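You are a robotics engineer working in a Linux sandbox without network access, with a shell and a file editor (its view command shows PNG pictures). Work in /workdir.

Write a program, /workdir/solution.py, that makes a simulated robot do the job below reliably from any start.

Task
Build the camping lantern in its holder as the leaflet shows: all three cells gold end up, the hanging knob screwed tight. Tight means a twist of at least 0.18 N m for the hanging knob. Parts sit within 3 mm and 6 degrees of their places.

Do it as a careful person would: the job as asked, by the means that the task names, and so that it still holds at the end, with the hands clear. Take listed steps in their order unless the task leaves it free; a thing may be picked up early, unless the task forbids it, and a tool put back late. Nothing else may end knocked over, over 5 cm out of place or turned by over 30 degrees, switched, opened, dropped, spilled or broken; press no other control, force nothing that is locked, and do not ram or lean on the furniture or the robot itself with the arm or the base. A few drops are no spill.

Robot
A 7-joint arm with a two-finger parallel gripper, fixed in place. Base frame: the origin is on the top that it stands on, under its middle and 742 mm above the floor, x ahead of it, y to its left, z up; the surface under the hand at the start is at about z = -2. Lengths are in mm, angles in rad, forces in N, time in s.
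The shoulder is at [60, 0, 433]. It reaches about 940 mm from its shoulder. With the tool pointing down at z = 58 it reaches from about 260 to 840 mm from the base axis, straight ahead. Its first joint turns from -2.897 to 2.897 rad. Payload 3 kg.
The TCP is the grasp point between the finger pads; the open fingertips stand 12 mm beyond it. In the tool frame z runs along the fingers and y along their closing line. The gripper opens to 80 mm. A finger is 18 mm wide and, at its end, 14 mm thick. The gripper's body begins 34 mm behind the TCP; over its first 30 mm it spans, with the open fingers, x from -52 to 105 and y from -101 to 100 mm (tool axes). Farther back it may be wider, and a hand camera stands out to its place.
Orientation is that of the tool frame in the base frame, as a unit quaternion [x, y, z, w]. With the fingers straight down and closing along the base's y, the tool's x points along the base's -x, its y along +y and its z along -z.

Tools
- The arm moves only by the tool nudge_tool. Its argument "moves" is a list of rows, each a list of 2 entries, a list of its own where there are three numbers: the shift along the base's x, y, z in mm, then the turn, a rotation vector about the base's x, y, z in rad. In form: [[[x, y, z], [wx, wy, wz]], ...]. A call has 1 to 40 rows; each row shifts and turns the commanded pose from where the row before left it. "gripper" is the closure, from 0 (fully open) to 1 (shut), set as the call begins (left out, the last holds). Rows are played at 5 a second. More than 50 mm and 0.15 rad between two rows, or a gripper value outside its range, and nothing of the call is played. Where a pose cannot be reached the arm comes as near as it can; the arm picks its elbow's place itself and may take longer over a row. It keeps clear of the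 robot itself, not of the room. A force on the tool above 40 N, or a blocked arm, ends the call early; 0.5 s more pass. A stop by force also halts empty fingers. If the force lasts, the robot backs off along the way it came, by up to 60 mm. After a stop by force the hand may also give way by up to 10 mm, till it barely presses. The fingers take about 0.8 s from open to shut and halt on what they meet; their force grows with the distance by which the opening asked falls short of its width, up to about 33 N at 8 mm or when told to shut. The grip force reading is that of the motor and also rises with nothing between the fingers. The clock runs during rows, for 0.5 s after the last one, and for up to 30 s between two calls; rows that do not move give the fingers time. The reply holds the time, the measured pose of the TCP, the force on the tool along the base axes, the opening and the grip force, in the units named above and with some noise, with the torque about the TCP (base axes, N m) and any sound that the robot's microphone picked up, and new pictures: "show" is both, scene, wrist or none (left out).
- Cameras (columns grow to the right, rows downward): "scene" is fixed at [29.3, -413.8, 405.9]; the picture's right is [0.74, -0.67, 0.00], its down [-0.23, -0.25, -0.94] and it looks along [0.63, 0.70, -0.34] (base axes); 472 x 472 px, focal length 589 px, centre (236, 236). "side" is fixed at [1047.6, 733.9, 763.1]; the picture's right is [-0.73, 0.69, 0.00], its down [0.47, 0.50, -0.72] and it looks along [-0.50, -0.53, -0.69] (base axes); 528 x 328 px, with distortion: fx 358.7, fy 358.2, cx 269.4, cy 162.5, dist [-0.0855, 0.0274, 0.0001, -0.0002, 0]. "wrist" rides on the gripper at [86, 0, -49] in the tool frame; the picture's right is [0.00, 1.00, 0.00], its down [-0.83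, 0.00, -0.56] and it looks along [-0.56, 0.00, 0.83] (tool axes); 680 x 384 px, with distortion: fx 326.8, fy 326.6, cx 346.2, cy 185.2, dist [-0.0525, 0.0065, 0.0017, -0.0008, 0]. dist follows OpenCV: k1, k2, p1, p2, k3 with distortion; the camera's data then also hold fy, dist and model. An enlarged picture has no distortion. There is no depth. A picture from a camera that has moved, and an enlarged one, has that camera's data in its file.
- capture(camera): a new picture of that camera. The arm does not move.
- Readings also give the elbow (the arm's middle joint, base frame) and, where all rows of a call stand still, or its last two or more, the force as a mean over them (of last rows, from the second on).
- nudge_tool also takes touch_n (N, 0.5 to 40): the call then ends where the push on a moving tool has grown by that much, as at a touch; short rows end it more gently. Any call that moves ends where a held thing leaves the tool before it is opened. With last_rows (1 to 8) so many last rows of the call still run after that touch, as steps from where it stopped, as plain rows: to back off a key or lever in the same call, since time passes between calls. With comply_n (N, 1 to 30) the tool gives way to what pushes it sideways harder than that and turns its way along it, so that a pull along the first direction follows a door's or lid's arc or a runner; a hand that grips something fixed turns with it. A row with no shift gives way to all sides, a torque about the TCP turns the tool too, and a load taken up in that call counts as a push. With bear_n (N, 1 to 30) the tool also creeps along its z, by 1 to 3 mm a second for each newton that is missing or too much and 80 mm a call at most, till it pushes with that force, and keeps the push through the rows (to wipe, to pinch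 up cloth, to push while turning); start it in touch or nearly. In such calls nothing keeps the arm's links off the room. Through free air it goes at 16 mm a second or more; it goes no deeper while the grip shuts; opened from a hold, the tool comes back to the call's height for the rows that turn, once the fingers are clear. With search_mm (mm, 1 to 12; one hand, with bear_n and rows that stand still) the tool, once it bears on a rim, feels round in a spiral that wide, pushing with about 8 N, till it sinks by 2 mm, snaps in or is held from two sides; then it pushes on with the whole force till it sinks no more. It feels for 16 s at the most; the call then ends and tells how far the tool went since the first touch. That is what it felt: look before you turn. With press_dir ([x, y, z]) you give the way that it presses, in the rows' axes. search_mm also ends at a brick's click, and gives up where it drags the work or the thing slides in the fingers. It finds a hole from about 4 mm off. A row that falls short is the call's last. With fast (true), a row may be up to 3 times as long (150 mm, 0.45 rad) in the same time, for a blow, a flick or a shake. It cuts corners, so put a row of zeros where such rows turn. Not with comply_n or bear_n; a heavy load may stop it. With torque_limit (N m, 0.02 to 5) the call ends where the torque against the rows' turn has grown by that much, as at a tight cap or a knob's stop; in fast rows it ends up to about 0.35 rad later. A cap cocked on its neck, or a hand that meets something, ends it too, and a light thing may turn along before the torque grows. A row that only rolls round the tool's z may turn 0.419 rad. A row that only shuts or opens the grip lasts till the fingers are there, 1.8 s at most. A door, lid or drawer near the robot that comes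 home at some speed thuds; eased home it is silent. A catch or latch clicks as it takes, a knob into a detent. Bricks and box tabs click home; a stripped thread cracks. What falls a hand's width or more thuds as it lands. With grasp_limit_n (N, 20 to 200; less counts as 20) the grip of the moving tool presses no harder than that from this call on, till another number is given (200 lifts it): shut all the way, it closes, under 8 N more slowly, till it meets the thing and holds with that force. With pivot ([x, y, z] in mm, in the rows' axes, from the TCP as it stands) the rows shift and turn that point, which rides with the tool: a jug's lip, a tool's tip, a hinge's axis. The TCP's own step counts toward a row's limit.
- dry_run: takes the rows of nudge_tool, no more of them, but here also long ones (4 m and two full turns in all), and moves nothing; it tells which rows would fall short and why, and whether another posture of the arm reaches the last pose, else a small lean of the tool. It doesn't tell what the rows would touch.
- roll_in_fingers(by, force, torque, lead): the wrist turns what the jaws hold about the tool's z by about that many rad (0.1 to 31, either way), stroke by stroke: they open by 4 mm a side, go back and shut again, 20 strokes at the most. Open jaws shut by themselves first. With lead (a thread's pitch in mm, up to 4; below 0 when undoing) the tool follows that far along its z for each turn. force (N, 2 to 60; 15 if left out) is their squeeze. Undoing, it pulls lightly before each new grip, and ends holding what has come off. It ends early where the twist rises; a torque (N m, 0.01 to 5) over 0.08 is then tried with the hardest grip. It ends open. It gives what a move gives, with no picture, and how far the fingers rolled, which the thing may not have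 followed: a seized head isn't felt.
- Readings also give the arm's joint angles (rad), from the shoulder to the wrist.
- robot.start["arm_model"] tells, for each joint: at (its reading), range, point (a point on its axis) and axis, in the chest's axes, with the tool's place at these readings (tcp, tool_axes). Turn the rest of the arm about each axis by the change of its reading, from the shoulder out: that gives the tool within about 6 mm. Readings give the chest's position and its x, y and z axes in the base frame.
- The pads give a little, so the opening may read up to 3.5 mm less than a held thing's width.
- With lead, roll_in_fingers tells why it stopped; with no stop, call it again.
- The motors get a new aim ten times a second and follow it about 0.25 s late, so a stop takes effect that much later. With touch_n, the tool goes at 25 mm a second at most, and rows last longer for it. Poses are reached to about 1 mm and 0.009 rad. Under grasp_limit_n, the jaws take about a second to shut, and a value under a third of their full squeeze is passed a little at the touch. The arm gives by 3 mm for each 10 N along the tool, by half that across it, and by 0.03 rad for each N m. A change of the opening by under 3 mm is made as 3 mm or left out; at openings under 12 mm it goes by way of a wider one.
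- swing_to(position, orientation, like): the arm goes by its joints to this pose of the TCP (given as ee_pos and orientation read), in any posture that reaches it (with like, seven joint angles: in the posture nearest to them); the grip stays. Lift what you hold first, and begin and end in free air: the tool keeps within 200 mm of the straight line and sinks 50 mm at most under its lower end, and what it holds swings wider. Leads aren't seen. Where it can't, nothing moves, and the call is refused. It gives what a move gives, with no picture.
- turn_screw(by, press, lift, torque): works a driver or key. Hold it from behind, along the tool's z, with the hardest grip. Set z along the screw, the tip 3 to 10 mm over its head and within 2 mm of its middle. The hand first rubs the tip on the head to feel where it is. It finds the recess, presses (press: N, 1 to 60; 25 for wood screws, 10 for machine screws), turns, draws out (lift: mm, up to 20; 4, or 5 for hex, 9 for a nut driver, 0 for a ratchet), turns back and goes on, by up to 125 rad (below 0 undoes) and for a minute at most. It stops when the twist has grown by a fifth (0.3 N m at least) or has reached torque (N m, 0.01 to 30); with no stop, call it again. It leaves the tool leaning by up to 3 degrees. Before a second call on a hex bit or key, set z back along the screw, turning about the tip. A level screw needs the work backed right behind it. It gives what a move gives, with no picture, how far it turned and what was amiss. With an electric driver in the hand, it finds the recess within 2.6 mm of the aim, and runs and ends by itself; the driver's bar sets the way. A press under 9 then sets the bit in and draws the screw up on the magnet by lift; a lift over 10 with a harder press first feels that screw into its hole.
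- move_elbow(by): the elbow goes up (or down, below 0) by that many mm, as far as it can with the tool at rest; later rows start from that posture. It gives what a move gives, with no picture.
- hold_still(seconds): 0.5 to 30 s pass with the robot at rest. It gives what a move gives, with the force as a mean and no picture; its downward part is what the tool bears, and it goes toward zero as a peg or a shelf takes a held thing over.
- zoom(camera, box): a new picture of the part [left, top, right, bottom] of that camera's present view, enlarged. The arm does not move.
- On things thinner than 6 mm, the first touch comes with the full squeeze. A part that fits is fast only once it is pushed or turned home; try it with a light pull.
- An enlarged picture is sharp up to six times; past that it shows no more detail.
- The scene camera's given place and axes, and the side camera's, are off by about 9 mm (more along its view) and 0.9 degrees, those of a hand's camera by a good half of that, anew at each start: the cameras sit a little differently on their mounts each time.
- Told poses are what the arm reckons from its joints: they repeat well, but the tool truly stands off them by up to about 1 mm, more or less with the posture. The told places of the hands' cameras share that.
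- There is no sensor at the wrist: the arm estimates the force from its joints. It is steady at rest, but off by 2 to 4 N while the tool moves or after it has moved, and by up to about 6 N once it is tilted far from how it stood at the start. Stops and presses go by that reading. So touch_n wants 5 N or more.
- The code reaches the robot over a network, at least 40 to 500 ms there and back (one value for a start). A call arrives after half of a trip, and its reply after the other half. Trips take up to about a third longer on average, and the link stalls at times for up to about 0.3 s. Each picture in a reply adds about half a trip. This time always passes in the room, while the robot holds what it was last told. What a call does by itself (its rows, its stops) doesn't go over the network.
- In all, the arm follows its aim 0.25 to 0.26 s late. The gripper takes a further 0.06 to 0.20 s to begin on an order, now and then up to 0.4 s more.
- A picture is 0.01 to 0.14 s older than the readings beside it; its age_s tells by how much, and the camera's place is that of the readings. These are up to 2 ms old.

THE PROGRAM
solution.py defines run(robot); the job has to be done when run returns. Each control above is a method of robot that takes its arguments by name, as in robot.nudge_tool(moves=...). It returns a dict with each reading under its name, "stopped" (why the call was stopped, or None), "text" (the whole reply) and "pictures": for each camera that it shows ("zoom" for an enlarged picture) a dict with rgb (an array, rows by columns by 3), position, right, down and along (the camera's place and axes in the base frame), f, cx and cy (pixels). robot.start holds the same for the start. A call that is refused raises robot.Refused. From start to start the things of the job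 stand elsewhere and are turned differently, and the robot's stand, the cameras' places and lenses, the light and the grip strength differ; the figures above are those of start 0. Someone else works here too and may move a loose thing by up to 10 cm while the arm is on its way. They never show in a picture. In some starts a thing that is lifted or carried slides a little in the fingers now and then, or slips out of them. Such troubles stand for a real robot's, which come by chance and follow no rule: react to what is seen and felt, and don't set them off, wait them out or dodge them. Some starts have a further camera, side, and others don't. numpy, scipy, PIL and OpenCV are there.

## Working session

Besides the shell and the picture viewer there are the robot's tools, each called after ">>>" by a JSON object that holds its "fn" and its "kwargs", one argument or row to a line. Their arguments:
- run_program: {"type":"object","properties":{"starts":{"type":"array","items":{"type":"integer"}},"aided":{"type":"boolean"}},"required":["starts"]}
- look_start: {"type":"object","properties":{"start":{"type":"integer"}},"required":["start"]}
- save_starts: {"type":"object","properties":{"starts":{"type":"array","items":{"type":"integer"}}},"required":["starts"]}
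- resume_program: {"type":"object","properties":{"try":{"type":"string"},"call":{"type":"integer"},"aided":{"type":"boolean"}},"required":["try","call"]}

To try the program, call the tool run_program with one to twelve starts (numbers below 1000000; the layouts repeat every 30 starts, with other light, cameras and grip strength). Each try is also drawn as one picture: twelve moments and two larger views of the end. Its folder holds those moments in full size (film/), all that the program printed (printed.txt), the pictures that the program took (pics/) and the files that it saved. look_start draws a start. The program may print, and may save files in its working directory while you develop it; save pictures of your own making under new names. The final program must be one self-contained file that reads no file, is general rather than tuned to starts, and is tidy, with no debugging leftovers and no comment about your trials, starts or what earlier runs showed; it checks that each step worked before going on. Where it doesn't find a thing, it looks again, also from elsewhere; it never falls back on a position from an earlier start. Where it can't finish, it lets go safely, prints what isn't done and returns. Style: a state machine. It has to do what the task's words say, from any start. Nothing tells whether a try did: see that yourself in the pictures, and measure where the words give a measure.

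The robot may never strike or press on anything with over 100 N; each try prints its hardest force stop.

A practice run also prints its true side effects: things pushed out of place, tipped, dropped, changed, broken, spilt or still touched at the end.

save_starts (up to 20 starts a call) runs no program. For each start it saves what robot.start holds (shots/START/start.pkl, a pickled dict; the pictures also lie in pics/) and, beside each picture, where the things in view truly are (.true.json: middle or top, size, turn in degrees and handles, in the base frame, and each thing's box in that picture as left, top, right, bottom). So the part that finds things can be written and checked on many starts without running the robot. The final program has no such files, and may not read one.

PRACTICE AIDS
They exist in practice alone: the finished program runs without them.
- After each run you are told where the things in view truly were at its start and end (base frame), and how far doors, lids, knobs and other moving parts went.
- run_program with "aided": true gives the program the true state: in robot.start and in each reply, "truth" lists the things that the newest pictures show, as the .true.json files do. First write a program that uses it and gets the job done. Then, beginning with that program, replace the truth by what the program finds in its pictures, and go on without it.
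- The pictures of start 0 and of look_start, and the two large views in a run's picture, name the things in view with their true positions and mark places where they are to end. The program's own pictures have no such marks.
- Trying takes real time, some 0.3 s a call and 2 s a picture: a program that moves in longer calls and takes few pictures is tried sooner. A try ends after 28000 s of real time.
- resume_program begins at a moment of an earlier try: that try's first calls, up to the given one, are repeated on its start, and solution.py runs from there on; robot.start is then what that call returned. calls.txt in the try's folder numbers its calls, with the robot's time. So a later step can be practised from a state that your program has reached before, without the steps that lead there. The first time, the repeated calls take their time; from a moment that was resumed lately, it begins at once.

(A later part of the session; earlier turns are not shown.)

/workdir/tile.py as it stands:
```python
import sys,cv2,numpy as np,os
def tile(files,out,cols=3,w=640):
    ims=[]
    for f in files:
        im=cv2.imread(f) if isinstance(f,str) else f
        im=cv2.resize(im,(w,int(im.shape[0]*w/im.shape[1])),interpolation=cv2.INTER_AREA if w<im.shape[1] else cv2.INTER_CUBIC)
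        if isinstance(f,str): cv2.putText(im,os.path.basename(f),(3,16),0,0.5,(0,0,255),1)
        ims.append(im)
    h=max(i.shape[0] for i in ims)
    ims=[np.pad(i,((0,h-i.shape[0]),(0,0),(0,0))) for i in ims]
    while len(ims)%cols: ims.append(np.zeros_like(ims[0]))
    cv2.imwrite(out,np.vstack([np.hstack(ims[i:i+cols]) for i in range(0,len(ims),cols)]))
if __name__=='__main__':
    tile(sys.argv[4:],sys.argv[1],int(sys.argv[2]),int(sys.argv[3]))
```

```bash
cd /workdir && grep -m3 ' see .* cell' <(sed -n '/^GRIP/,$p' runs/012_start3/log.txt); sed -n '/#373/,$p' runs/012_start3/log.txt | grep -v -E 'STATE|swing 0' | cut -c1-200 | head -50; cd runs/012_start3; n=$(sed -n '/^GRIP/,$p' log.txt | grep -m1 ' see' | awk '{printf "%03d",$2}'); python3 ../../tile.py ../../pics/t.png 3 500 m$n.jpg m366.jpg m370.jpg $(ls m4*.jpg | tail -2) film/11*
```

```text
  see 62 cell [122.06 323.76  -0.93] d(fwd,left,up) [0.4  0.44 0.  ] tilt [0. 0.] m0.98 w1.00 s1.00
  see 68 cell [122.33 324.32  -0.93] d(fwd,left,up) [-0.29 -0.14  0.  ] tilt [0. 0.] m1.00 w1.00 s1.00
  see 78 cell [121.58 323.61  -0.93] d(fwd,left,up) [0.92 0.56 0.  ] tilt [0. 0.] m0.97 w0.97 s1.00
   #373 nudge 5  t577 [125.1 325.  320.4] F [ 0.4 -4.3 -0.9] g 34.1 
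   #374 nudge 2 {'gripper': 0.0} t579 [125.2 325.2 319.9] F [ 0.1 -4.3 -0.6] g 80.0 
  see 378 cell [115.37 379.59  -0.93] d(fwd,left,up) [-1.15  0.06  0.  ] tilt [0. 0.] m0.76 w0.34 s1.00
FOUND cell [115.37 379.59  -0.93]
CHOOSE cell [(2.2, 0), (0.5, 0), (0.2, 0)] [(2.5, 0), (2.5, 0), (3.7, 0)]
   #379 nudge 2 {'gripper': 0.0} t585 [ 71.8 501.8 400.3] F [ 1.   1.5 -3.3] g 80.0 
GRIP cell [115.72 379.57  -0.93] [-2.88  0.7 ] 0.35 [ 1.1   0.69  0.13  2.32  0.75  0.73 -2.9 ]
   #384 nudge 2 {'gripper': 0.40625} t594 [ 85.1 410.1 320.4] F [ 2.7 -1.3  1. ] g 48.0 
   #387 nudge 5  t600 [119.3 380.4 144.9] F [ 0.6 -5.6  0.5] g 48.0 
   #388 nudge 13 {'touch_n': 10} t603 [119.3 380.3  84.5] F [ 1.1 -3.4  1.1] g 48.0 
  see 389 cell [115.72 379.57  -0.93] d(fwd,left,up) [0. 0. 0.] tilt [0. 0.] m0.00 w0.00 s1.00
   #390 nudge 2 {'gripper': 0.0} t605 [119.4 380.2  84.6] F [ 1.  -3.4  0.9] g 80.0 
   #391 nudge 6  t607 [119.2 379.5 319.4] F [-0.3 -3.8 -1.6] g 80.0 
  see 395 cell [160.73 339.19  -0.93] d(fwd,left,up) [-0.29 -0.05  0.  ] tilt [0. 0.] m0.63 w0.00 s1.00
FOUND cell [160.73 339.19  -0.93]
CHOOSE cell [(2.3, 0), (0.6, 0), (0.2, 0)] [(2.6, 0), (2.6, 0), (3.9, 0)]
   #396 nudge 2 {'gripper': 0.0} t614 [ 85.6 410.  320.5] F [ 0.7 -4.1  0.6] g 80.0 
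GRIP cell [160.62 339.38  -0.93] [-2.09  0.7 ] 0.25 [ 1.18  0.7   0.05  2.25  0.11  0.89 -3.06]
   #399 nudge 2 {'gripper': 0.40625} t618 [161.8 382.2 320.4] F [ 2.2 -4.5  1.9] g 48.0 
   #403 nudge 5  t626 [162.4 343.  144.7] F [ 1.9 -4.7  0.6] g 48.0 
   #404 nudge 13 {'touch_n': 10} t629 [162.7 342.7  84.5] F [ 1.3 -5.7  1.7] g 48.0 
  see 405 cell [160.6  338.72  -0.93] d(fwd,left,up) [0.58 0.32 0.  ] tilt [0. 0.] m0.97 w0.94 s1.00
   #406 nudge 3 {'touch_n': 8} t630 [162.5 342.   70.4] F [-0.3 -4.5  1.9] g 48.0 
   #407 nudge 7 {'touch_n': 8} t632 [162.6 341.8  45.9] F [ 3.1 -4.8  1.8] g 48.0 
   #408 nudge 2 {'gripper': 1.0} t634 [162.7 341.8  46. ] F [ 3.3 -4.9  1.8] g 25.1 
  hold steady 0.53 slid 0.68
  see 409 cell [160.02 337.09  -0.99] d(fwd,left,up) [ 1.81  0.32 -0.11] tilt [-4.16 -1.14] m0.68 w0.00 s0.71
   #410 nudge 5  t636 [162.8 341.8 145.8] F [ 3.  -4.9 -2.8] g 25.1 
FIT cell 5.85 0 [ 1.75  0.71 -0.16  2.14 -2.02  0.36 -3.57]
   #411 nudge 5  t638 [162.4 341.6 319.5] F [ 2.  -5.7 -1.7] g 25.1 
   #413 swing_to REFUSED it found no way there; nothing moved
   #414 nudge 16  t642 [ 92.2 468.2 318.9] F [ 2.3 -2.3 -0.5] g 25.1 out of reach, approached as far as the arm can: row 7 (row 7: joint 7 at its end (1 is at the shoulder); short by 7.0 mm and 0.122 
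TROUBLE a move ended early (None)
SETDOWN cell [193.88 424.57  -0.93] 0.39
   #416 nudge 5  t646 [195.9 425.6 146.6] F [ 1.  -5.  -2.4] g 25.1 
  hold steady 0.62 slid 0.65
  see 417 cell [194.06 424.74  99.35] d(fwd,left,up) [-0.27  0.03 -0.  ] tilt [-0.12 -0.15] m0.62 w0.00 s0.71
   #418 nudge 19 {'touch_n': 8} t650 [196.1 425.8  54.9] F [ 1.1 -4.1  0.9] g 25.1 
   #419 nudge 8 {'touch_n': 6} t652 [196.1 426.   47.4] F [ 2.6 -5.   0.4] g 25.1 stopped in row 6: touch
   #420 nudge 2 {'gripper': 0.40625} t654 [196.1 425.9  47.4] F [ 2.5 -5.1  0.4] g 47.1 
   #421 nudge 7  t656 [196.2 425.3 319.3] F [ 3.6 -6.5  0.7] g 47.1 
CHOOSE cell [(2.2, 0), (1.3, 0), (0.4, 0)] [(2.5, 0), (2.4, 0), (3.8, 0)]
   #422 nudge 2 {'gripper': 0.0} t658 [196.3 425.4 318.9] F [ 3.6 -6.5  0.5] g 80.0 
GRIP cell [195.34 426.32  -0.93] [2.88 0.7 ] 0.53 [ 0.95  0.72  0.14  2.22  1.04  0.69 -2.8 ]
   #426 nudge 2 {'gripper': 0.40625} t665 [164.7 456.2 320. ] F [ 2.3 -2.4  1.5] g 48.0 
   #429 nudge 5  t671 [199.2 425.1 145.1] F [ 0.6 -2.1 -1.6] g 48.0 
   #430 nudge 13 {'touch_n': 10} t674 [199.2 425.4  84.1] F [-1.8 -3.5 -0.8] g 48.0 
  see 431 cell [194.77 426.11  -0.93] d(fwd,left,up) [0.5  0.35 0.  ] tilt [0. 0.] m0.96 w1.00 s1.00
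   #432 nudge 3 {'touch_n': 8} t675 [199.  425.3  70.7] F [-0.9 -0.9 -0.2] g 48.0 
   #433 nudge 7 {'touch_n': 8} t678 [198.6 424.8  46. ] F [-1.  -2.1 -1.7] g 48.0 
```

View /workdir/pics/t.png

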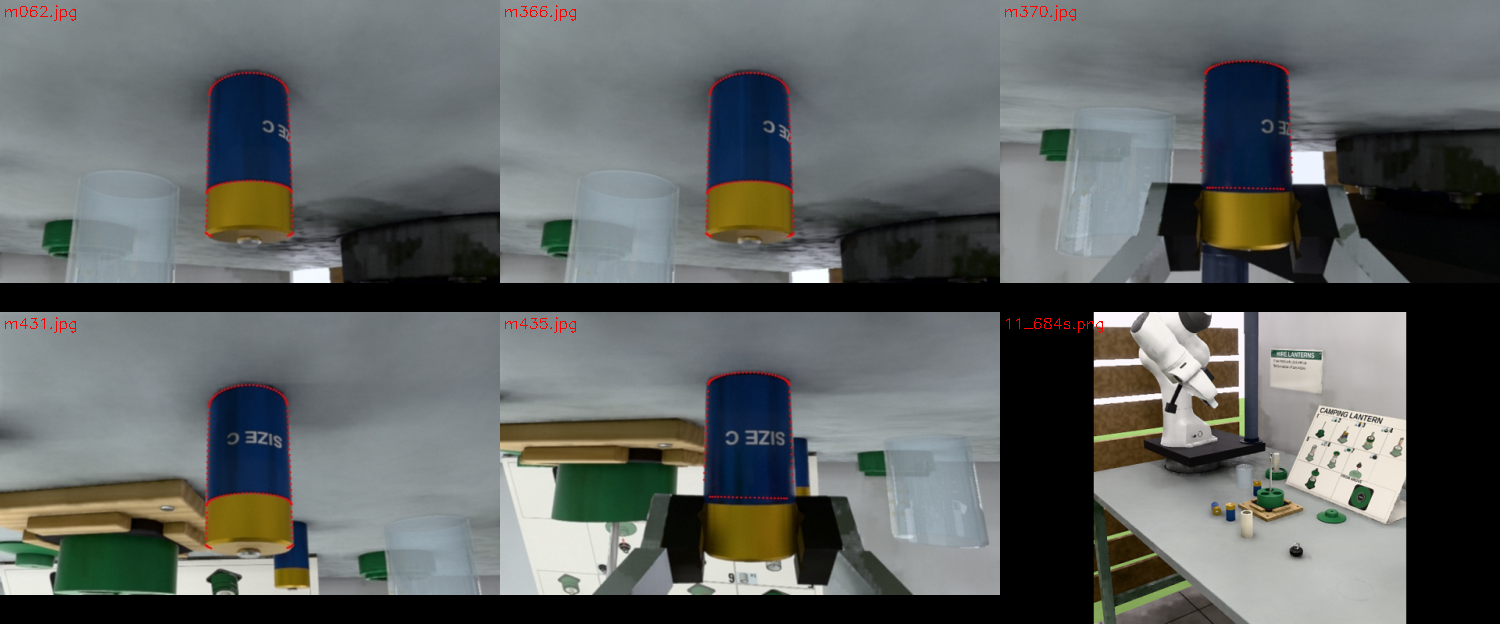

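```bash
cd /workdir && ls && wc -l src/*.py && cat src/a_geometry.py src/b_kinematics.py src/c_parts.py
```

```text
__pycache__
build.sh
dev.py
dev_truth.py
dev_x.py
geo.py
geo2.py
lib.py
mont.py
old_job.py
pics
runs
shots
solution.py
src
start0
summ.py
t_base.py
t_cal.py
t_det.py
t_det2.py
t_dim.py
t_dim2.py
t_ik.py
t_plan.py
tile.py
x0.py
x_survey.py
   90 src/a_geometry.py
   69 src/b_kinematics.py
  166 src/c_parts.py
  219 src/d_vision.py
   67 src/e_detect.py
  238 src/f_room.py
  125 src/g_arm.py
  113 src/h_scout.py
  251 src/i_job.py
 1338 total
"""Builds the camping lantern: three cells, lamp deck, diffuser, globe, hood and hanging knob.

Lengths are in mm, angles in rad, forces in N. The states of the job are in class Job.
"""
from copy import copy
from dataclasses import dataclass, field

import cv2
import numpy as np
from scipy import ndimage
from scipy.spatial.transform import Rotation

UP = np.array([0.0, 0.0, 1.0])
AZIMUTHS = np.arange(24) * np.pi / 12


# ---------------------------------------------------------------- geometry

def unit(v):
    v = np.asarray(v, float)
    return v / np.maximum(np.linalg.norm(v, axis=-1, keepdims=True), 1e-12)


def turn(vector):
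    return Rotation.from_rotvec(vector).as_matrix()


def turn_between(start, end):
    return Rotation.from_matrix(end @ start.T).as_rotvec()


def heading(angle):
    """The level unit vector(s) at that bearing."""
    return np.stack([np.cos(angle), np.sin(angle), np.zeros_like(angle)], axis=-1)


def bearing(v):
    return float(np.arctan2(v[1], v[0]))


def wrap(angle):
    return (angle + np.pi) % (2 * np.pi) - np.pi


def level_distance(a, b):
    return np.linalg.norm((np.asarray(a) - np.asarray(b))[..., :2], axis=-1)


def angle_between(a, b):
    return float(np.arccos(np.clip(unit(a) @ unit(b), -1, 1)))


def aligning(a, b):
    """The least turn that takes direction a to direction b."""
    return turn(unit(np.cross(a, b)) * angle_between(a, b))


@dataclass
class Pose:
    p: np.ndarray
    R: np.ndarray = field(default_factory=lambda: np.eye(3))

    def __post_init__(self):
        self.p = np.array(self.p, float)

    def __call__(self, points):
        return np.asarray(points, float) @ self.R.T + self.p

    def __matmul__(self, other):
        return Pose(self(other.p), self.R @ other.R)

    def inverse(self):
        return Pose(-self.R.T @ self.p, self.R.T)

    def shifted(self, by):
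        return Pose(self.p + by, self.R)

    def spun(self, angle):
        return Pose(self.p, self.R @ turn(angle * UP))

    @property
    def axis(self):
        return self.R[:, 2]


def small_pose(x):
    """A pose from three shifts and a rotation vector."""
    return Pose(x[:3], turn(x[3:6]))


# ---------------------------------------------------------------- kinematics

def tool_rotation(azimuth, lean):
    """Fingers down, leaning toward `azimuth`; the camera is behind, low for a positive lean."""
    return turn(UP * azimuth) @ turn([0, np.pi - lean, 0])


class Kinematics:
    """Forward and inverse kinematics from the arm's own model, for many postures at once."""

    def __init__(self, start):
        model = start["arm_model"]
        chest = Pose(start["chest position"], np.array(start["chest axes"]).T)
        self.zero = np.array(model["at"])
        self.low, self.high = (np.array(model["range"]) + [0.04, -0.04]).T
        self.high[0] = 2.05                         # beyond it, the elbow meets the robot's mast
        self.low[2], self.high[2] = -1.6, 1.6       # the elbow stays up
        self.points = chest(model["point"])
        self.axes = unit(np.array(model["axis"]) @ chest.R.T)
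        self.tool = chest @ Pose(model["tcp"], np.array(model["tool_axes"]).T)
        self.shoulder = self.points[0]

    def forward(self, q):
        """The tool's place and axes, and each joint's place and axis, for each row of q."""
        q = np.atleast_2d(q)
        R, shift = np.tile(np.eye(3), (len(q), 1, 1)), np.zeros((len(q), 3))
        points, axes = [], []
        for point, axis, angle in zip(self.points, self.axes, (q - self.zero).T):
            points.append(R @ point + shift)
            axes.append(R @ axis)
            R = R @ turn(angle[:, None] * axis)
            shift = points[-1] - R @ point
        return R @ self.tool.p + shift, R @ self.tool.R, np.stack(points, 1), np.stack(axes, 1)

    def solve(self, poses, near, easing=0):
        """Postures for the poses, from `near` on, and their strain (infinite where there is none).

        For `easing` steps the elbow gives way toward less strain.
        """
        p, R = np.array([pose.p for pose in poses]), np.array([pose.R for pose in poses])
        q = np.clip(np.atleast_2d(near), self.low, self.high)
        for step in range(easing + 20):
            at, facing, points, axes = self.forward(q)
            twist = Rotation.from_matrix(R @ facing.transpose(0, 2, 1)).as_rotvec()
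            error = np.hstack([(p - at) / 300, twist])
            Jt = np.concatenate([np.cross(axes, at[:, None] - points) / 300, axes], axis=2)
            J = Jt.transpose(0, 2, 1)
            ease = np.clip(-0.15 * self.strain(q)[1], -0.1, 0.1) * (step < easing)
            rest = error[..., None] - J @ ease[..., None]
            change = ease + (Jt @ np.linalg.solve(J @ Jt + 1e-3 * np.eye(6), rest))[..., 0]
            change /= np.maximum(1, np.abs(change).max(axis=1, keepdims=True) / 0.3)
            q = np.clip(q + change, self.low, self.high)
        return q, np.where(np.linalg.norm(error, axis=1) < 0.002, self.strain(q)[0], np.inf)

    def postures(self, poses, count=24):
        """That many tries at a posture for each pose, pose by pose, and their strain."""
        seeds = np.random.default_rng(0).uniform(self.low, self.high, (count, 7))
        seeds[:, [1, 3, 5]] = 0.7, 1.9, 0.8
        return self.solve([pose for pose in poses for _ in seeds], np.tile(seeds, (len(poses), 1)), easing=50)

    def strain(self, q):
        """How awkward postures are, and the slope of that: a swung elbow, joints near their ends."""
        weight = np.array([0, 0, 1.0, 0, 0.15, 0, 0])
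        low = self.low + [0.4, 0.4, 0.4, 0.8, 0.4, 0.6, 0.5]
        high = self.high - [0.2, 0.3, 0.4, 0.25, 0.4, 0.4, 0.5]
        beyond = q - np.clip(q, low, high)
        return (weight * q ** 2 + 5 * beyond ** 2).sum(axis=1), 2 * (weight * q + 5 * beyond)


# ---------------------------------------------------------------- the parts

# Colour keys: weights of red, green and blue that fall by about 1 across an edge, going outward.
GREEN = np.array([-1, 1, 0]) / 25
NAVY = np.array([-1, -0.6, 0.6]) / 55
GOLD = np.array([1, 0, -1]) / 70
IVORY = np.array([1.15, 0.15, -0.85]) / 16
GLASS = np.array([-1, 0.2, 0.95]) / 7
DARK = -np.ones(3) / 150
SHADE = -np.ones(3) / 60

FULL_GAP = 80.0
PAD_MIDDLE, PAD_HALF = 3.0, 9.0     # a pad's middle beyond the TCP, and half its side
BASE_HEIGHT, BASE_RADIUS = 54.0, 40.0
WELL_RADIUS, WELL_OFFSET = 13.55, 21.0
ROD_HEIGHT, ROD_RADIUS = 175.0, 3.0
HOLDER = [(70, 70, 13), (57, 57, 24)]       # half widths and height of its board and of its fences


@dataclass
class Rim:
    """A circular edge. Only its `side` counts: +1 where its wall faces the eye, -1 where not."""
    radius: float
    z: float
    key: np.ndarray
    side: int = 0
    count: int = 72
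    centre: tuple = (0.0, 0.0, 0.0)
    lobes: int = 0
    swell: float = 0.0

    def trace(self, eye):
        angle = np.arange(self.count) * 2 * np.pi / self.count
        out = heading(angle)
        radius = self.radius + self.swell * np.cos(self.lobes * angle)
        slope = -self.swell * self.lobes * np.sin(self.lobes * angle) / self.radius
        points = self.centre + radius[:, None] * out + self.z * UP
        along = unit(np.cross(UP, out) + slope[:, None] * out)
        keep = self.side * ((eye - points) * out).sum(axis=1) >= 0
        return points[keep], along[keep], out[keep]


@dataclass
class Wall:
    """The two silhouette lines of a cylinder."""
    radius: float
    low: float
    high: float
    key: np.ndarray
    count: int = 16

    def trace(self, eye):
        distance = np.hypot(eye[0], eye[1])
        if distance < self.radius + 0.12 * abs(eye[2]):
            return (np.zeros((0, 3)),) * 3
        out = heading(bearing(eye) + np.repeat([1, -1], self.count) * np.arccos(self.radius / distance))
        z = np.tile(np.linspace(self.low, self.high, self.count), 2)
        return self.radius * out + z[:, None] * UP, np.tile(UP, (len(z), 1)), out


@dataclass(eq=False)
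class Shape:
    """A thing as upright cylinders (radius, low, high) and the edges that show in a picture."""
    name: str
    solids: list
    edges: list
    folds: int          # how often its outline repeats round its axis; 0 for a round thing

    @property
    def radius(self):
        return max(solid[0] for solid in self.solids)

    @property
    def height(self):
        return max(solid[2] for solid in self.solids)

    def hulls(self, margin):
        """For each of the cylinders, points that enclose it."""
        return [np.vstack([(radius + margin) * heading(AZIMUTHS) + z * UP for z in (low - margin, high + margin)])
                for radius, low, high in self.solids]

    def outline(self, eye):
        """Points, tangents, outward directions, keys and edge numbers, as seen from `eye`."""
        traces = [edge.trace(eye) for edge in self.edges]
        points, along, out = (np.vstack(column) for column in zip(*traces))
        number = np.repeat(np.arange(len(traces)), [len(trace[0]) for trace in traces])
        keys = np.array([edge.key for edge in self.edges])[number]
        seen = ~hidden(points, eye, self.solids)
        return points[seen], along[seen], out[seen], keys[seen], number[seen]


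@dataclass(eq=False)
class Kind(Shape):
    """A kind of loose part; its origin is the middle of its underside."""
    face: tuple         # a circle on it (radius, height), a colour key and the least level of that
    width: float        # between the pads
    grip: float         # how far down the fingers come, as a height on the part
    lean: float         # of the hand, when it fits the part
    entry: float        # height of the underside over the table when it meets its guide
    seat: float         # the same, when it is home
    short: float = 0.0  # how far over its seat the hand has to leave it
    ahead: float = 0.0  # how far its axis lies ahead of the pads' middle

    @property
    def opening(self):
        return min(self.width + 22, FULL_GAP)

    def held(self, lean):
        """The part's pose in the tool frame, when the hand takes it upright with that lean."""
        R = tool_rotation(0, lean)
        middle = self.grip + PAD_HALF * (np.cos(lean) + abs(np.sin(lean)))
        return Pose([-self.ahead, 0, middle] - PAD_MIDDLE * R[:, 2], R).inverse()


def hidden(points, eye, solids, slack=0.9):
    """Which of the points have one of the upright cylinders between them and the eye."""
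    ray = eye - points
    rise = np.where(np.abs(ray[:, 2]) < 1e-6, 1e-6, ray[:, 2])
    nearest = -(points * ray)[:, :2].sum(axis=1) / np.maximum((ray[:, :2] ** 2).sum(axis=1), 1e-9)
    blocked = np.zeros(len(points), bool)
    for radius, low, high in solids:
        ends = np.sort((np.array([[low + slack], [high - slack]]) - points[:, 2]) / rise, axis=0)
        first, last = np.clip(ends, 0, 1)
        closest = points + np.clip(nearest, first, last)[:, None] * ray
        blocked |= (last > first) & (np.hypot(closest[:, 0], closest[:, 1]) < radius - slack)
    return blocked


WELLS = WELL_OFFSET * heading(AZIMUTHS[2::8])

BASE = Shape("lantern base", [(BASE_RADIUS, 0, BASE_HEIGHT), (ROD_RADIUS + 1.5, 0, ROD_HEIGHT)],
             [Rim(BASE_RADIUS, BASE_HEIGHT, GREEN, -1, 120), Rim(BASE_RADIUS, BASE_HEIGHT, -SHADE, 1, 60)]
             + [Rim(WELL_RADIUS, BASE_HEIGHT, SHADE, 0, 48, well) for well in WELLS], folds=3)

CELL = Kind("cell", [(13, 0, 48)],
            [Rim(12.95, 0.7, NAVY, 1), Wall(13, 3, 32, NAVY), Rim(13, 34.75, GOLD, 1),
             Wall(12.85, 37, 45, GOLD, 6), Rim(12.9, 46.8, GOLD, -1)],
            folds=0, face=(8, 48, GOLD, 0.6),
            width=25.5, grip=31.5, lean=0.7, entry=BASE_HEIGHT, seat=20, short=2.5, ahead=2)
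DECK = Kind("lamp deck", [(40, 0, 21), (34, 0, 26), (10.4, 0, 90.1)],
            [Rim(39.9, 0.3, GREEN, 1, 120), Rim(40, 20.9, GREEN, -1, 120),
             Rim(10.5, 87.6, -SHADE, -1, 40), Rim(3.7, 90.1, DARK, 0, 24)],
            folds=0, face=(22, 22, -GREEN, -0.5),
            width=20.5, grip=77.5, lean=0, entry=ROD_HEIGHT, seat=BASE_HEIGHT)
DIFFUSER = Kind("diffuser tube", [(15, 0, 66.8)],
                [Rim(14.85, 0.5, IVORY, 1), Wall(15, 4, 62, IVORY, 24), Rim(14.9, 66.4, IVORY, -1),
                 Rim(11.15, 65.7, SHADE, 0, 48)],
                folds=0, face=(13, 66.8, -DARK, 1.3),
                width=29.5, grip=56, lean=0, entry=144, seat=76)
GLOBE = Kind("globe", [(29, 0, 70)],
             [Rim(29, 0.3, GLASS, 1, 100), Wall(28.9, 4, 66, GLASS, 24), Rim(28.7, 69.7, GLASS, -1, 100)],
             folds=0, face=(15, 35, -DARK, 1.3),
             width=58, grip=56, lean=0, entry=82, seat=76)
HOOD = Kind("hood", [(42, 0, 3), (27, 0, 6), (17.3, 0, 20.1)],
            [Rim(41.8, 0.1, GREEN, 1, 120), Rim(41.9, 3, GREEN, -1, 120), Rim(3.7, 20.1, SHADE, 0, 32)],
            folds=0, face=(24, 5, GREEN, 0.6),
            width=34.4, grip=9, lean=0, entry=ROD_HEIGHT, seat=146)
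KNOB = Kind("hanging knob", [(9, 0, 5), (14.7, 5, 16), (9, 16, 34)],
            [Rim(15.3, 5.8, SHADE, 1, 100, lobes=10, swell=0.6),
             Rim(15.35, 14.9, DARK, -1, 100, lobes=10, swell=0.6)],
            folds=10, face=(12, 16, -GREEN, -0.6),
            width=30.5, grip=4, lean=0, entry=ROD_HEIGHT, seat=166, short=5.7)

ORDER = [CELL, CELL, CELL, DECK, DIFFUSER, GLOBE, HOOD, KNOB]
```

```bash
cd /workdir && cat src/d_vision.py src/e_detect.py
```

```text
# ---------------------------------------------------------------- vision

class View:
    """A picture with its camera; `mount` is how the camera truly sits against its told place."""

    def __init__(self, picture, mount=None):
        self.rgb = np.asarray(picture["rgb"], np.float32)
        self.f = picture["f"]
        self.centre = np.array([picture["cx"], picture["cy"]]) - 0.5
        u, _, vt = np.linalg.svd(np.column_stack([picture["right"], picture["down"], picture["along"]]))
        self.told = Pose(picture["position"], u @ vt)
        self.pose = self.told if mount is None else self.told @ mount
        self.clear = np.zeros(self.rgb.shape[:2], np.uint8)
        self.clear[3:-3, 3:-3] = 1

    def pixels(self, local):
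        """Where points that are given in the camera's frame show."""
        return self.f * local[..., :2] / np.maximum(local[..., 2:], 1.0) + self.centre

    def project(self, points):
        return self.pixels(self.pose.inverse()(points))

    def behind(self, hulls):
        """The view with all that lies behind these convex bodies marked as unseen."""
        view = copy(self)
        view.clear = self.clear.copy()
        for hull in hulls:
            local = self.pose.inverse()(hull)
            if local[:, 2].max() > 1:
                outline = cv2.convexHull(np.clip(self.pixels(local), -2e4, 2e4).astype(np.int32))
                cv2.fillConvexPoly(view.clear, outline, 0)
        return view

    def shows(self, pixels):
        column, row = np.moveaxis(np.round(pixels).astype(int), -1, 0)
        rows, columns = self.clear.shape
        return self.clear[np.clip(row, 0, rows - 1), np.clip(column, 0, columns - 1)] > 0

    def colours(self, pixels, blur=0.8):
        """The colours at a table of pixel positions."""
        image = cv2.GaussianBlur(self.rgb, (0, 0), blur)
        where = np.clip(pixels, -1, 1e4).astype(np.float32)
        return cv2.remap(image, where, None, cv2.INTER_LINEAR, borderMode=cv2.BORDER_REPLICATE)


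class Trace:
    """A shape's outline in a view, with the strength of the picture's edges across it."""

    def __init__(self, view, shape, local, reach):
        """`local` is the shape's pose in the camera's frame; `reach` (mm) is how far to look."""
        points, along, out, keys, number = shape.outline(local.inverse().p)
        pixels = view.pixels(local(points))
        seen = view.shows(pixels)
        self.view, self.expected = view, len(points)
        self.points, self.pixels, self.number = points[seen], pixels[seen], number[seen]
        self.scale = view.f / max(np.linalg.norm(local(points.mean(axis=0))), 1.0)
        tangent = unit(view.pixels(local(self.points + 0.1 * along[seen])) - self.pixels)
        outward = view.pixels(local(self.points + 0.1 * out[seen])) - self.pixels
        self.normal = tangent[:, ::-1] * [1, -1]
        self.normal *= np.where((self.normal * outward).sum(axis=1) < 0, -1, 1)[:, None]
        self.step = max(0.5, reach * self.scale / 60, self.scale / 12)
        half = int(max(reach * self.scale, 3) / self.step)
        self.offsets = np.arange(-half, half + 1) * self.step
        self.strength = np.zeros((len(self.points), len(self.offsets)))
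        if len(self.points):
            across = np.arange(-half - 3, half + 4)[:, None] * self.step
            line = self.pixels[:, None] + self.normal[:, None] * across
            lines = np.vstack([line + tangent[:, None] * k * self.step for k in (-3, 0, 3)])
            colour = view.colours(lines, max(0.9, self.step)).reshape(3, len(line), -1, 3).mean(axis=0)
            level = (colour * keys[seen][:, None]).sum(axis=2)
            self.strength = np.maximum(level[:, :-6] - level[:, 6:], 0) * view.shows(line[:, 3:-3])

    def shift(self, local):
        """How far (pixels) each point moves outward when the shape takes that pose."""
        return ((self.view.pixels(local(self.points)) - self.pixels) * self.normal).sum(axis=1)

    def slopes(self, place, x, spread):
        """How far each point moves outward when one of x grows by its spread."""
        shifts = [self.shift(place(x + step, self.view)) for step in np.diag(spread / 1000)]
        return 1000 * (shifts - self.shift(place(x, self.view))).T

    def peaks(self):
        """The offset (pixels) and the strength of the best edge near each point."""
        s = self.strength
        top = (s[:, 1:-1] >= s[:, :-2]) & (s[:, 1:-1] > s[:, 2:])
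        near = np.exp(-(self.offsets[1:-1] / self.offsets[-1]) ** 2)
        i, k = np.arange(len(s)), (top * s[:, 1:-1] * near).argmax(axis=1) + 1
        before, at, after = s[i, k - 1], s[i, k], s[i, k + 1]
        between = np.clip(0.5 * (after - before) / np.maximum(2 * at - before - after, 1e-6), -1, 1)
        return self.offsets[k] + between * self.step, at * top[i, k - 1]


@dataclass
class Fit:
    x: np.ndarray
    match: float        # the share of the visible outline that lies on an edge
    weakest: float      # the same for the worst of the shape's edges
    seen: float         # the share of the outline that is in the picture


def align(view, shape, place, x, spread, reach):
    """Searches x +- spread for where the outline lies best; place(x, view) gives its local pose."""
    trace = Trace(view, shape, place(x, view), reach)
    if len(trace.points) < 10:
        return x
    slopes = trace.slopes(place, x, spread) / trace.step
    evidence = trace.strength ** 2 / (trace.strength ** 2 + 0.25)
    rows, middle = np.arange(len(slopes)), len(trace.offsets) // 2
    random = np.random.default_rng(0)
    tries = random.uniform(-1, 1, (3000, len(x)))
    for size in (0.08, 0.04, 0.02, 0.01, 0.005):
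        table = ndimage.gaussian_filter1d(evidence, max(0.5, 0.5 * size * middle), axis=1)
        table[:, [0, -1]] = 0
        column = np.clip(np.rint(tries @ slopes.T).astype(int) + middle, 0, 2 * middle)
        score = table[rows, column].mean(axis=1) - 0.02 * (tries ** 2).mean(axis=1)
        best = tries[np.argsort(-score)[:30]]
        first, second, third = best[random.integers(0, 30, (3, 900))]
        tries = np.vstack([best, first + 0.5 * (second - third) + random.normal(0, size, first.shape)])
    return x + best[0] * spread


def refine(views, shape, place, x, spread):
    """Moves the outline onto the nearest edges in all the views, by robust least squares."""
    for reach in (1.5, 1.0, 0.7):
        traces = [Trace(view, shape, place(x, view), reach) for view in views]
        noise = np.concatenate([np.full(len(t.points), max(0.6, 0.2 * reach * t.scale)) for t in traces])
        slopes = np.vstack([t.slopes(place, x, spread) for t in traces]) / noise[:, None]
        offset, strength = np.hstack([t.peaks() for t in traces])
        change = np.zeros(len(x))
        for _ in range(6):
            miss = offset / noise - slopes @ change
            weighted = slopes.T * np.clip(2 * strength - 0.3, 0, 1) / (1 + miss ** 2)
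            change = np.linalg.solve(weighted @ slopes + 4 * np.eye(len(x)),
                                     weighted @ (offset / noise) - 4 * x / spread)
        x = x + change * spread
    good = (np.abs(offset / noise - slopes @ change) < 3) & (strength > 0.3)
    number = np.concatenate([t.number for t in traces])
    shares = [good[number == k].mean() for k in np.unique(number) if (number == k).sum() >= 15]
    return Fit(x, good.sum() / max(len(good), 10), min(shares, default=0.0),
               len(good) / max(sum(t.expected for t in traces), 1))


def fit_pose(view, shape, pose, shift, rise=0.0, tilt=0.0, spin=False):
    """The pose near the given one at which the shape shows, and how well it does.

    It may be that far off across its axis, along it and in tilt about its top;
    with `spin`, it may be turned in any way about its axis.
    """
    if spin and shape.folds:
        starts = [pose.spun(angle) for angle in np.arange(0, 2 * np.pi / shape.folds, 0.21)]
        return max((fit_pose(view, shape, start, shift, rise, tilt) for start in starts), key=lambda f: f[1].match)
    spread = np.array([shift, shift, rise, tilt, tilt, 0.13 * (shape.folds > 0)])
    free, spread = np.eye(6)[spread > 0], spread[spread > 0]
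    pivot = Pose(shape.height * UP)

    def moved(x):
        return pose @ pivot @ small_pose(x @ free) @ pivot.inverse()

    def place(x, seen_by):
        return seen_by.pose.inverse() @ moved(x)

    x = np.zeros(len(spread))
    reach = np.linalg.norm([1.7 * shift, 0.8 * rise, 1.5 * tilt * shape.height, 1.5])
    for share in (1, 0.3):
        x = align(view, shape, place, x, share * spread, share * reach)
    fit = refine([view], shape, place, x, spread)
    return moved(fit.x), fit


def table_grid(centre, half, pitch, z):
    steps = np.arange(-half, half + pitch, pitch)
    x, y = np.meshgrid(centre[0] + steps, centre[1] + steps)
    return np.dstack([x, y, np.full_like(x, z)])


def spot_base(view):
    """Roughly where a green drum stands on a wooden board, or None."""
    pitch = 5.0
    grid = table_grid([0, 0], 900, pitch, 0.0)
    distance = np.linalg.norm(table_grid([0, 0], 75, pitch, 0.0), axis=2)
    score = level_distance(grid, [0, 0, 0]) < 900
    for height, hues, area in ((BASE_HEIGHT - 8, (115, 175), distance < BASE_RADIUS),
                               (14, (20, 55), (distance > 52) & (distance < 72))):
        pixels = view.project(grid + height * UP)
        hue, saturation, _ = cv2.split(cv2.cvtColor(view.colours(pixels), cv2.COLOR_RGB2HSV))
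        mask = (hue > hues[0]) & (hue < hues[1]) & (saturation > 0.25) & view.shows(pixels)
        score = score * cv2.filter2D(mask.astype(np.float32), -1, area / area.sum())
    best = np.unravel_index(score.argmax(), score.shape)
    return grid[best] if score[best] > 0.25 else None


def calibrate(views, bases):
    """The camera's mount and the base's pose that explain the base's pose in each of the views."""
    spread = np.array([5, 5, 5, 0.01, 0.01, 0.01, 10, 10, 10, 0.1])

    def base(x):
        return Pose(bases[-1].p + x[6:9], turn(x[9] * UP) @ bases[-1].R)

    def place(x, view):
        return (view.told @ small_pose(x)).inverse() @ base(x)

    traces = [Trace(view, BASE, view.pose.inverse() @ seen, 1.0) for view, seen in zip(views, bases)]
    x = np.zeros(len(spread))
    for _ in range(3):
        slopes = np.vstack([t.slopes(place, x, spread) for t in traces])
        miss = np.concatenate([t.shift(place(x, t.view)) for t in traces])
        x = x - spread * np.linalg.solve(slopes.T @ slopes + 30 * np.eye(len(x)),
                                         slopes.T @ miss + 30 * x / spread)
    fit = refine(views, BASE, place, x, spread)
    return small_pose(fit.x), base(fit.x), fit


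def square_with_holder(view, base):
    """Of the base's three poses that look alike, the one whose corners lie on the holder's wood."""
    corners = 82 * heading(AZIMUTHS[3::6]) + HOLDER[0][2] * UP
    return max((base.spun(angle) for angle in AZIMUTHS[::8]),
               key=lambda pose: (view.colours(view.project(pose(corners))[None]) @ GOLD).sum())


def spot_parts(view, kind, table):
    """The places in the view where the rims of that kind of part fit best, best first."""
    pitch = 2.0
    eye = view.pose.p
    middle = eye + view.pose.axis * min((eye[2] - table) / max(-view.pose.axis[2], 0.1), 700)
    rims = [edge for edge in kind.edges if isinstance(edge, Rim) and edge.radius > 10.5]
    score = 0.0
    for rim in rims:
        grid = table_grid(middle, min(1.1 * (eye[2] - table), 560), pitch, table)
        pixels = view.project(grid + rim.z * UP)
        level = cv2.GaussianBlur(view.colours(pixels) @ rim.key, (0, 0), 0.8)
        fall = -4 * np.dstack(np.gradient(level)[::-1])
        fall /= 0.4 + np.linalg.norm(fall, axis=2, keepdims=True)
        counts = view.shows(pixels) & (rim.side * (((eye - grid)[..., :2] * unit(fall)).sum(axis=2)
                                                   - rim.radius) >= 0)
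        around = table_grid([0, 0], pitch * (rim.radius // pitch + 3), pitch, 0)
        ring = np.exp(-((np.linalg.norm(around, axis=2) - rim.radius) / pitch) ** 2)
        for axis in (0, 1):
            kernel = ring * unit(around)[..., axis] / ring.sum()
            score = score + cv2.filter2D(fall[..., axis] * counts, -1, kernel)
    score /= sum(0.5 if rim.side else 1.0 for rim in rims)
    peaks = (score == ndimage.maximum_filter(score, int(2 * kind.radius / pitch))) & (score > 0.15)
    return grid[peaks][np.argsort(-score[peaks])]


def face_level(view, kind, pose):
    radius, height, key, least = kind.face
    pixels = view.project(pose(radius * heading(AZIMUTHS) + height * UP))
    return np.median(view.colours(pixels[None]) @ key) - least


LEAFLET_CORNERS = np.array([[-210, 45, 265], [-210, -96, 3], [210, -96, 3], [210, 45, 265.0]])


def spot_leaflet(views, base):
    """The pose of the leaflet, from its foot and side edges, or None. It faces the holder."""
    steps = np.linspace(0.03, 0.97, 24)[:, None]
    corners = zip(LEAFLET_CORNERS, LEAFLET_CORNERS[1:])
    edge = np.vstack([a + steps * (b - a) for a, b in corners])
    inward = np.repeat([[1, 0, 0], unit(LEAFLET_CORNERS[0] - LEAFLET_CORNERS[1]), [-1, 0, 0]], 24, axis=0)
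    levels = [cv2.GaussianBlur(view.rgb @ IVORY, (0, 0), 1.0) for view in views]

    def support(tries, width):
        R = turn(tries[:, 2:] * UP).transpose(0, 2, 1)
        total = np.zeros((len(tries), len(edge)))
        for view, level in zip(views, levels):
            pixels = [view.project((edge + side * width * inward + tries[:, None] * [1, 1, 0]) @ R + base)
                      for side in (1, -1)]
            inner, outer = (cv2.remap(level, np.clip(p, -1, 1e4).astype(np.float32), None, cv2.INTER_LINEAR)
                            for p in pixels)
            total += (np.clip(inner - outer, 0, 1) - 0.45) * view.shows(pixels[0]) * view.shows(pixels[1])
        return np.clip(total, -0.45, 0.55).mean(axis=1)

    pitch = np.array([30, 20, 0.1])
    ranges = np.arange(-8, 9), np.arange(9, 27), np.arange(63)
    tries = np.stack(np.meshgrid(*ranges), axis=-1).reshape(-1, 3) * pitch
    nearby = np.stack(np.meshgrid(*[np.arange(-2, 3)] * 3), axis=-1).reshape(-1, 3)
    for width in (22, 10, 5, 4):
        score = support(tries, width)
        best = tries[np.argsort(-score)[:12]]
        pitch = pitch / 2.5
        tries = (best[:, None] + nearby * pitch).reshape(-1, 3)
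    if score.max() < 0.15:
        return None
    return Pose(base, turn(best[0, 2] * UP)) @ Pose(best[0] * [1, 1, 0])
```

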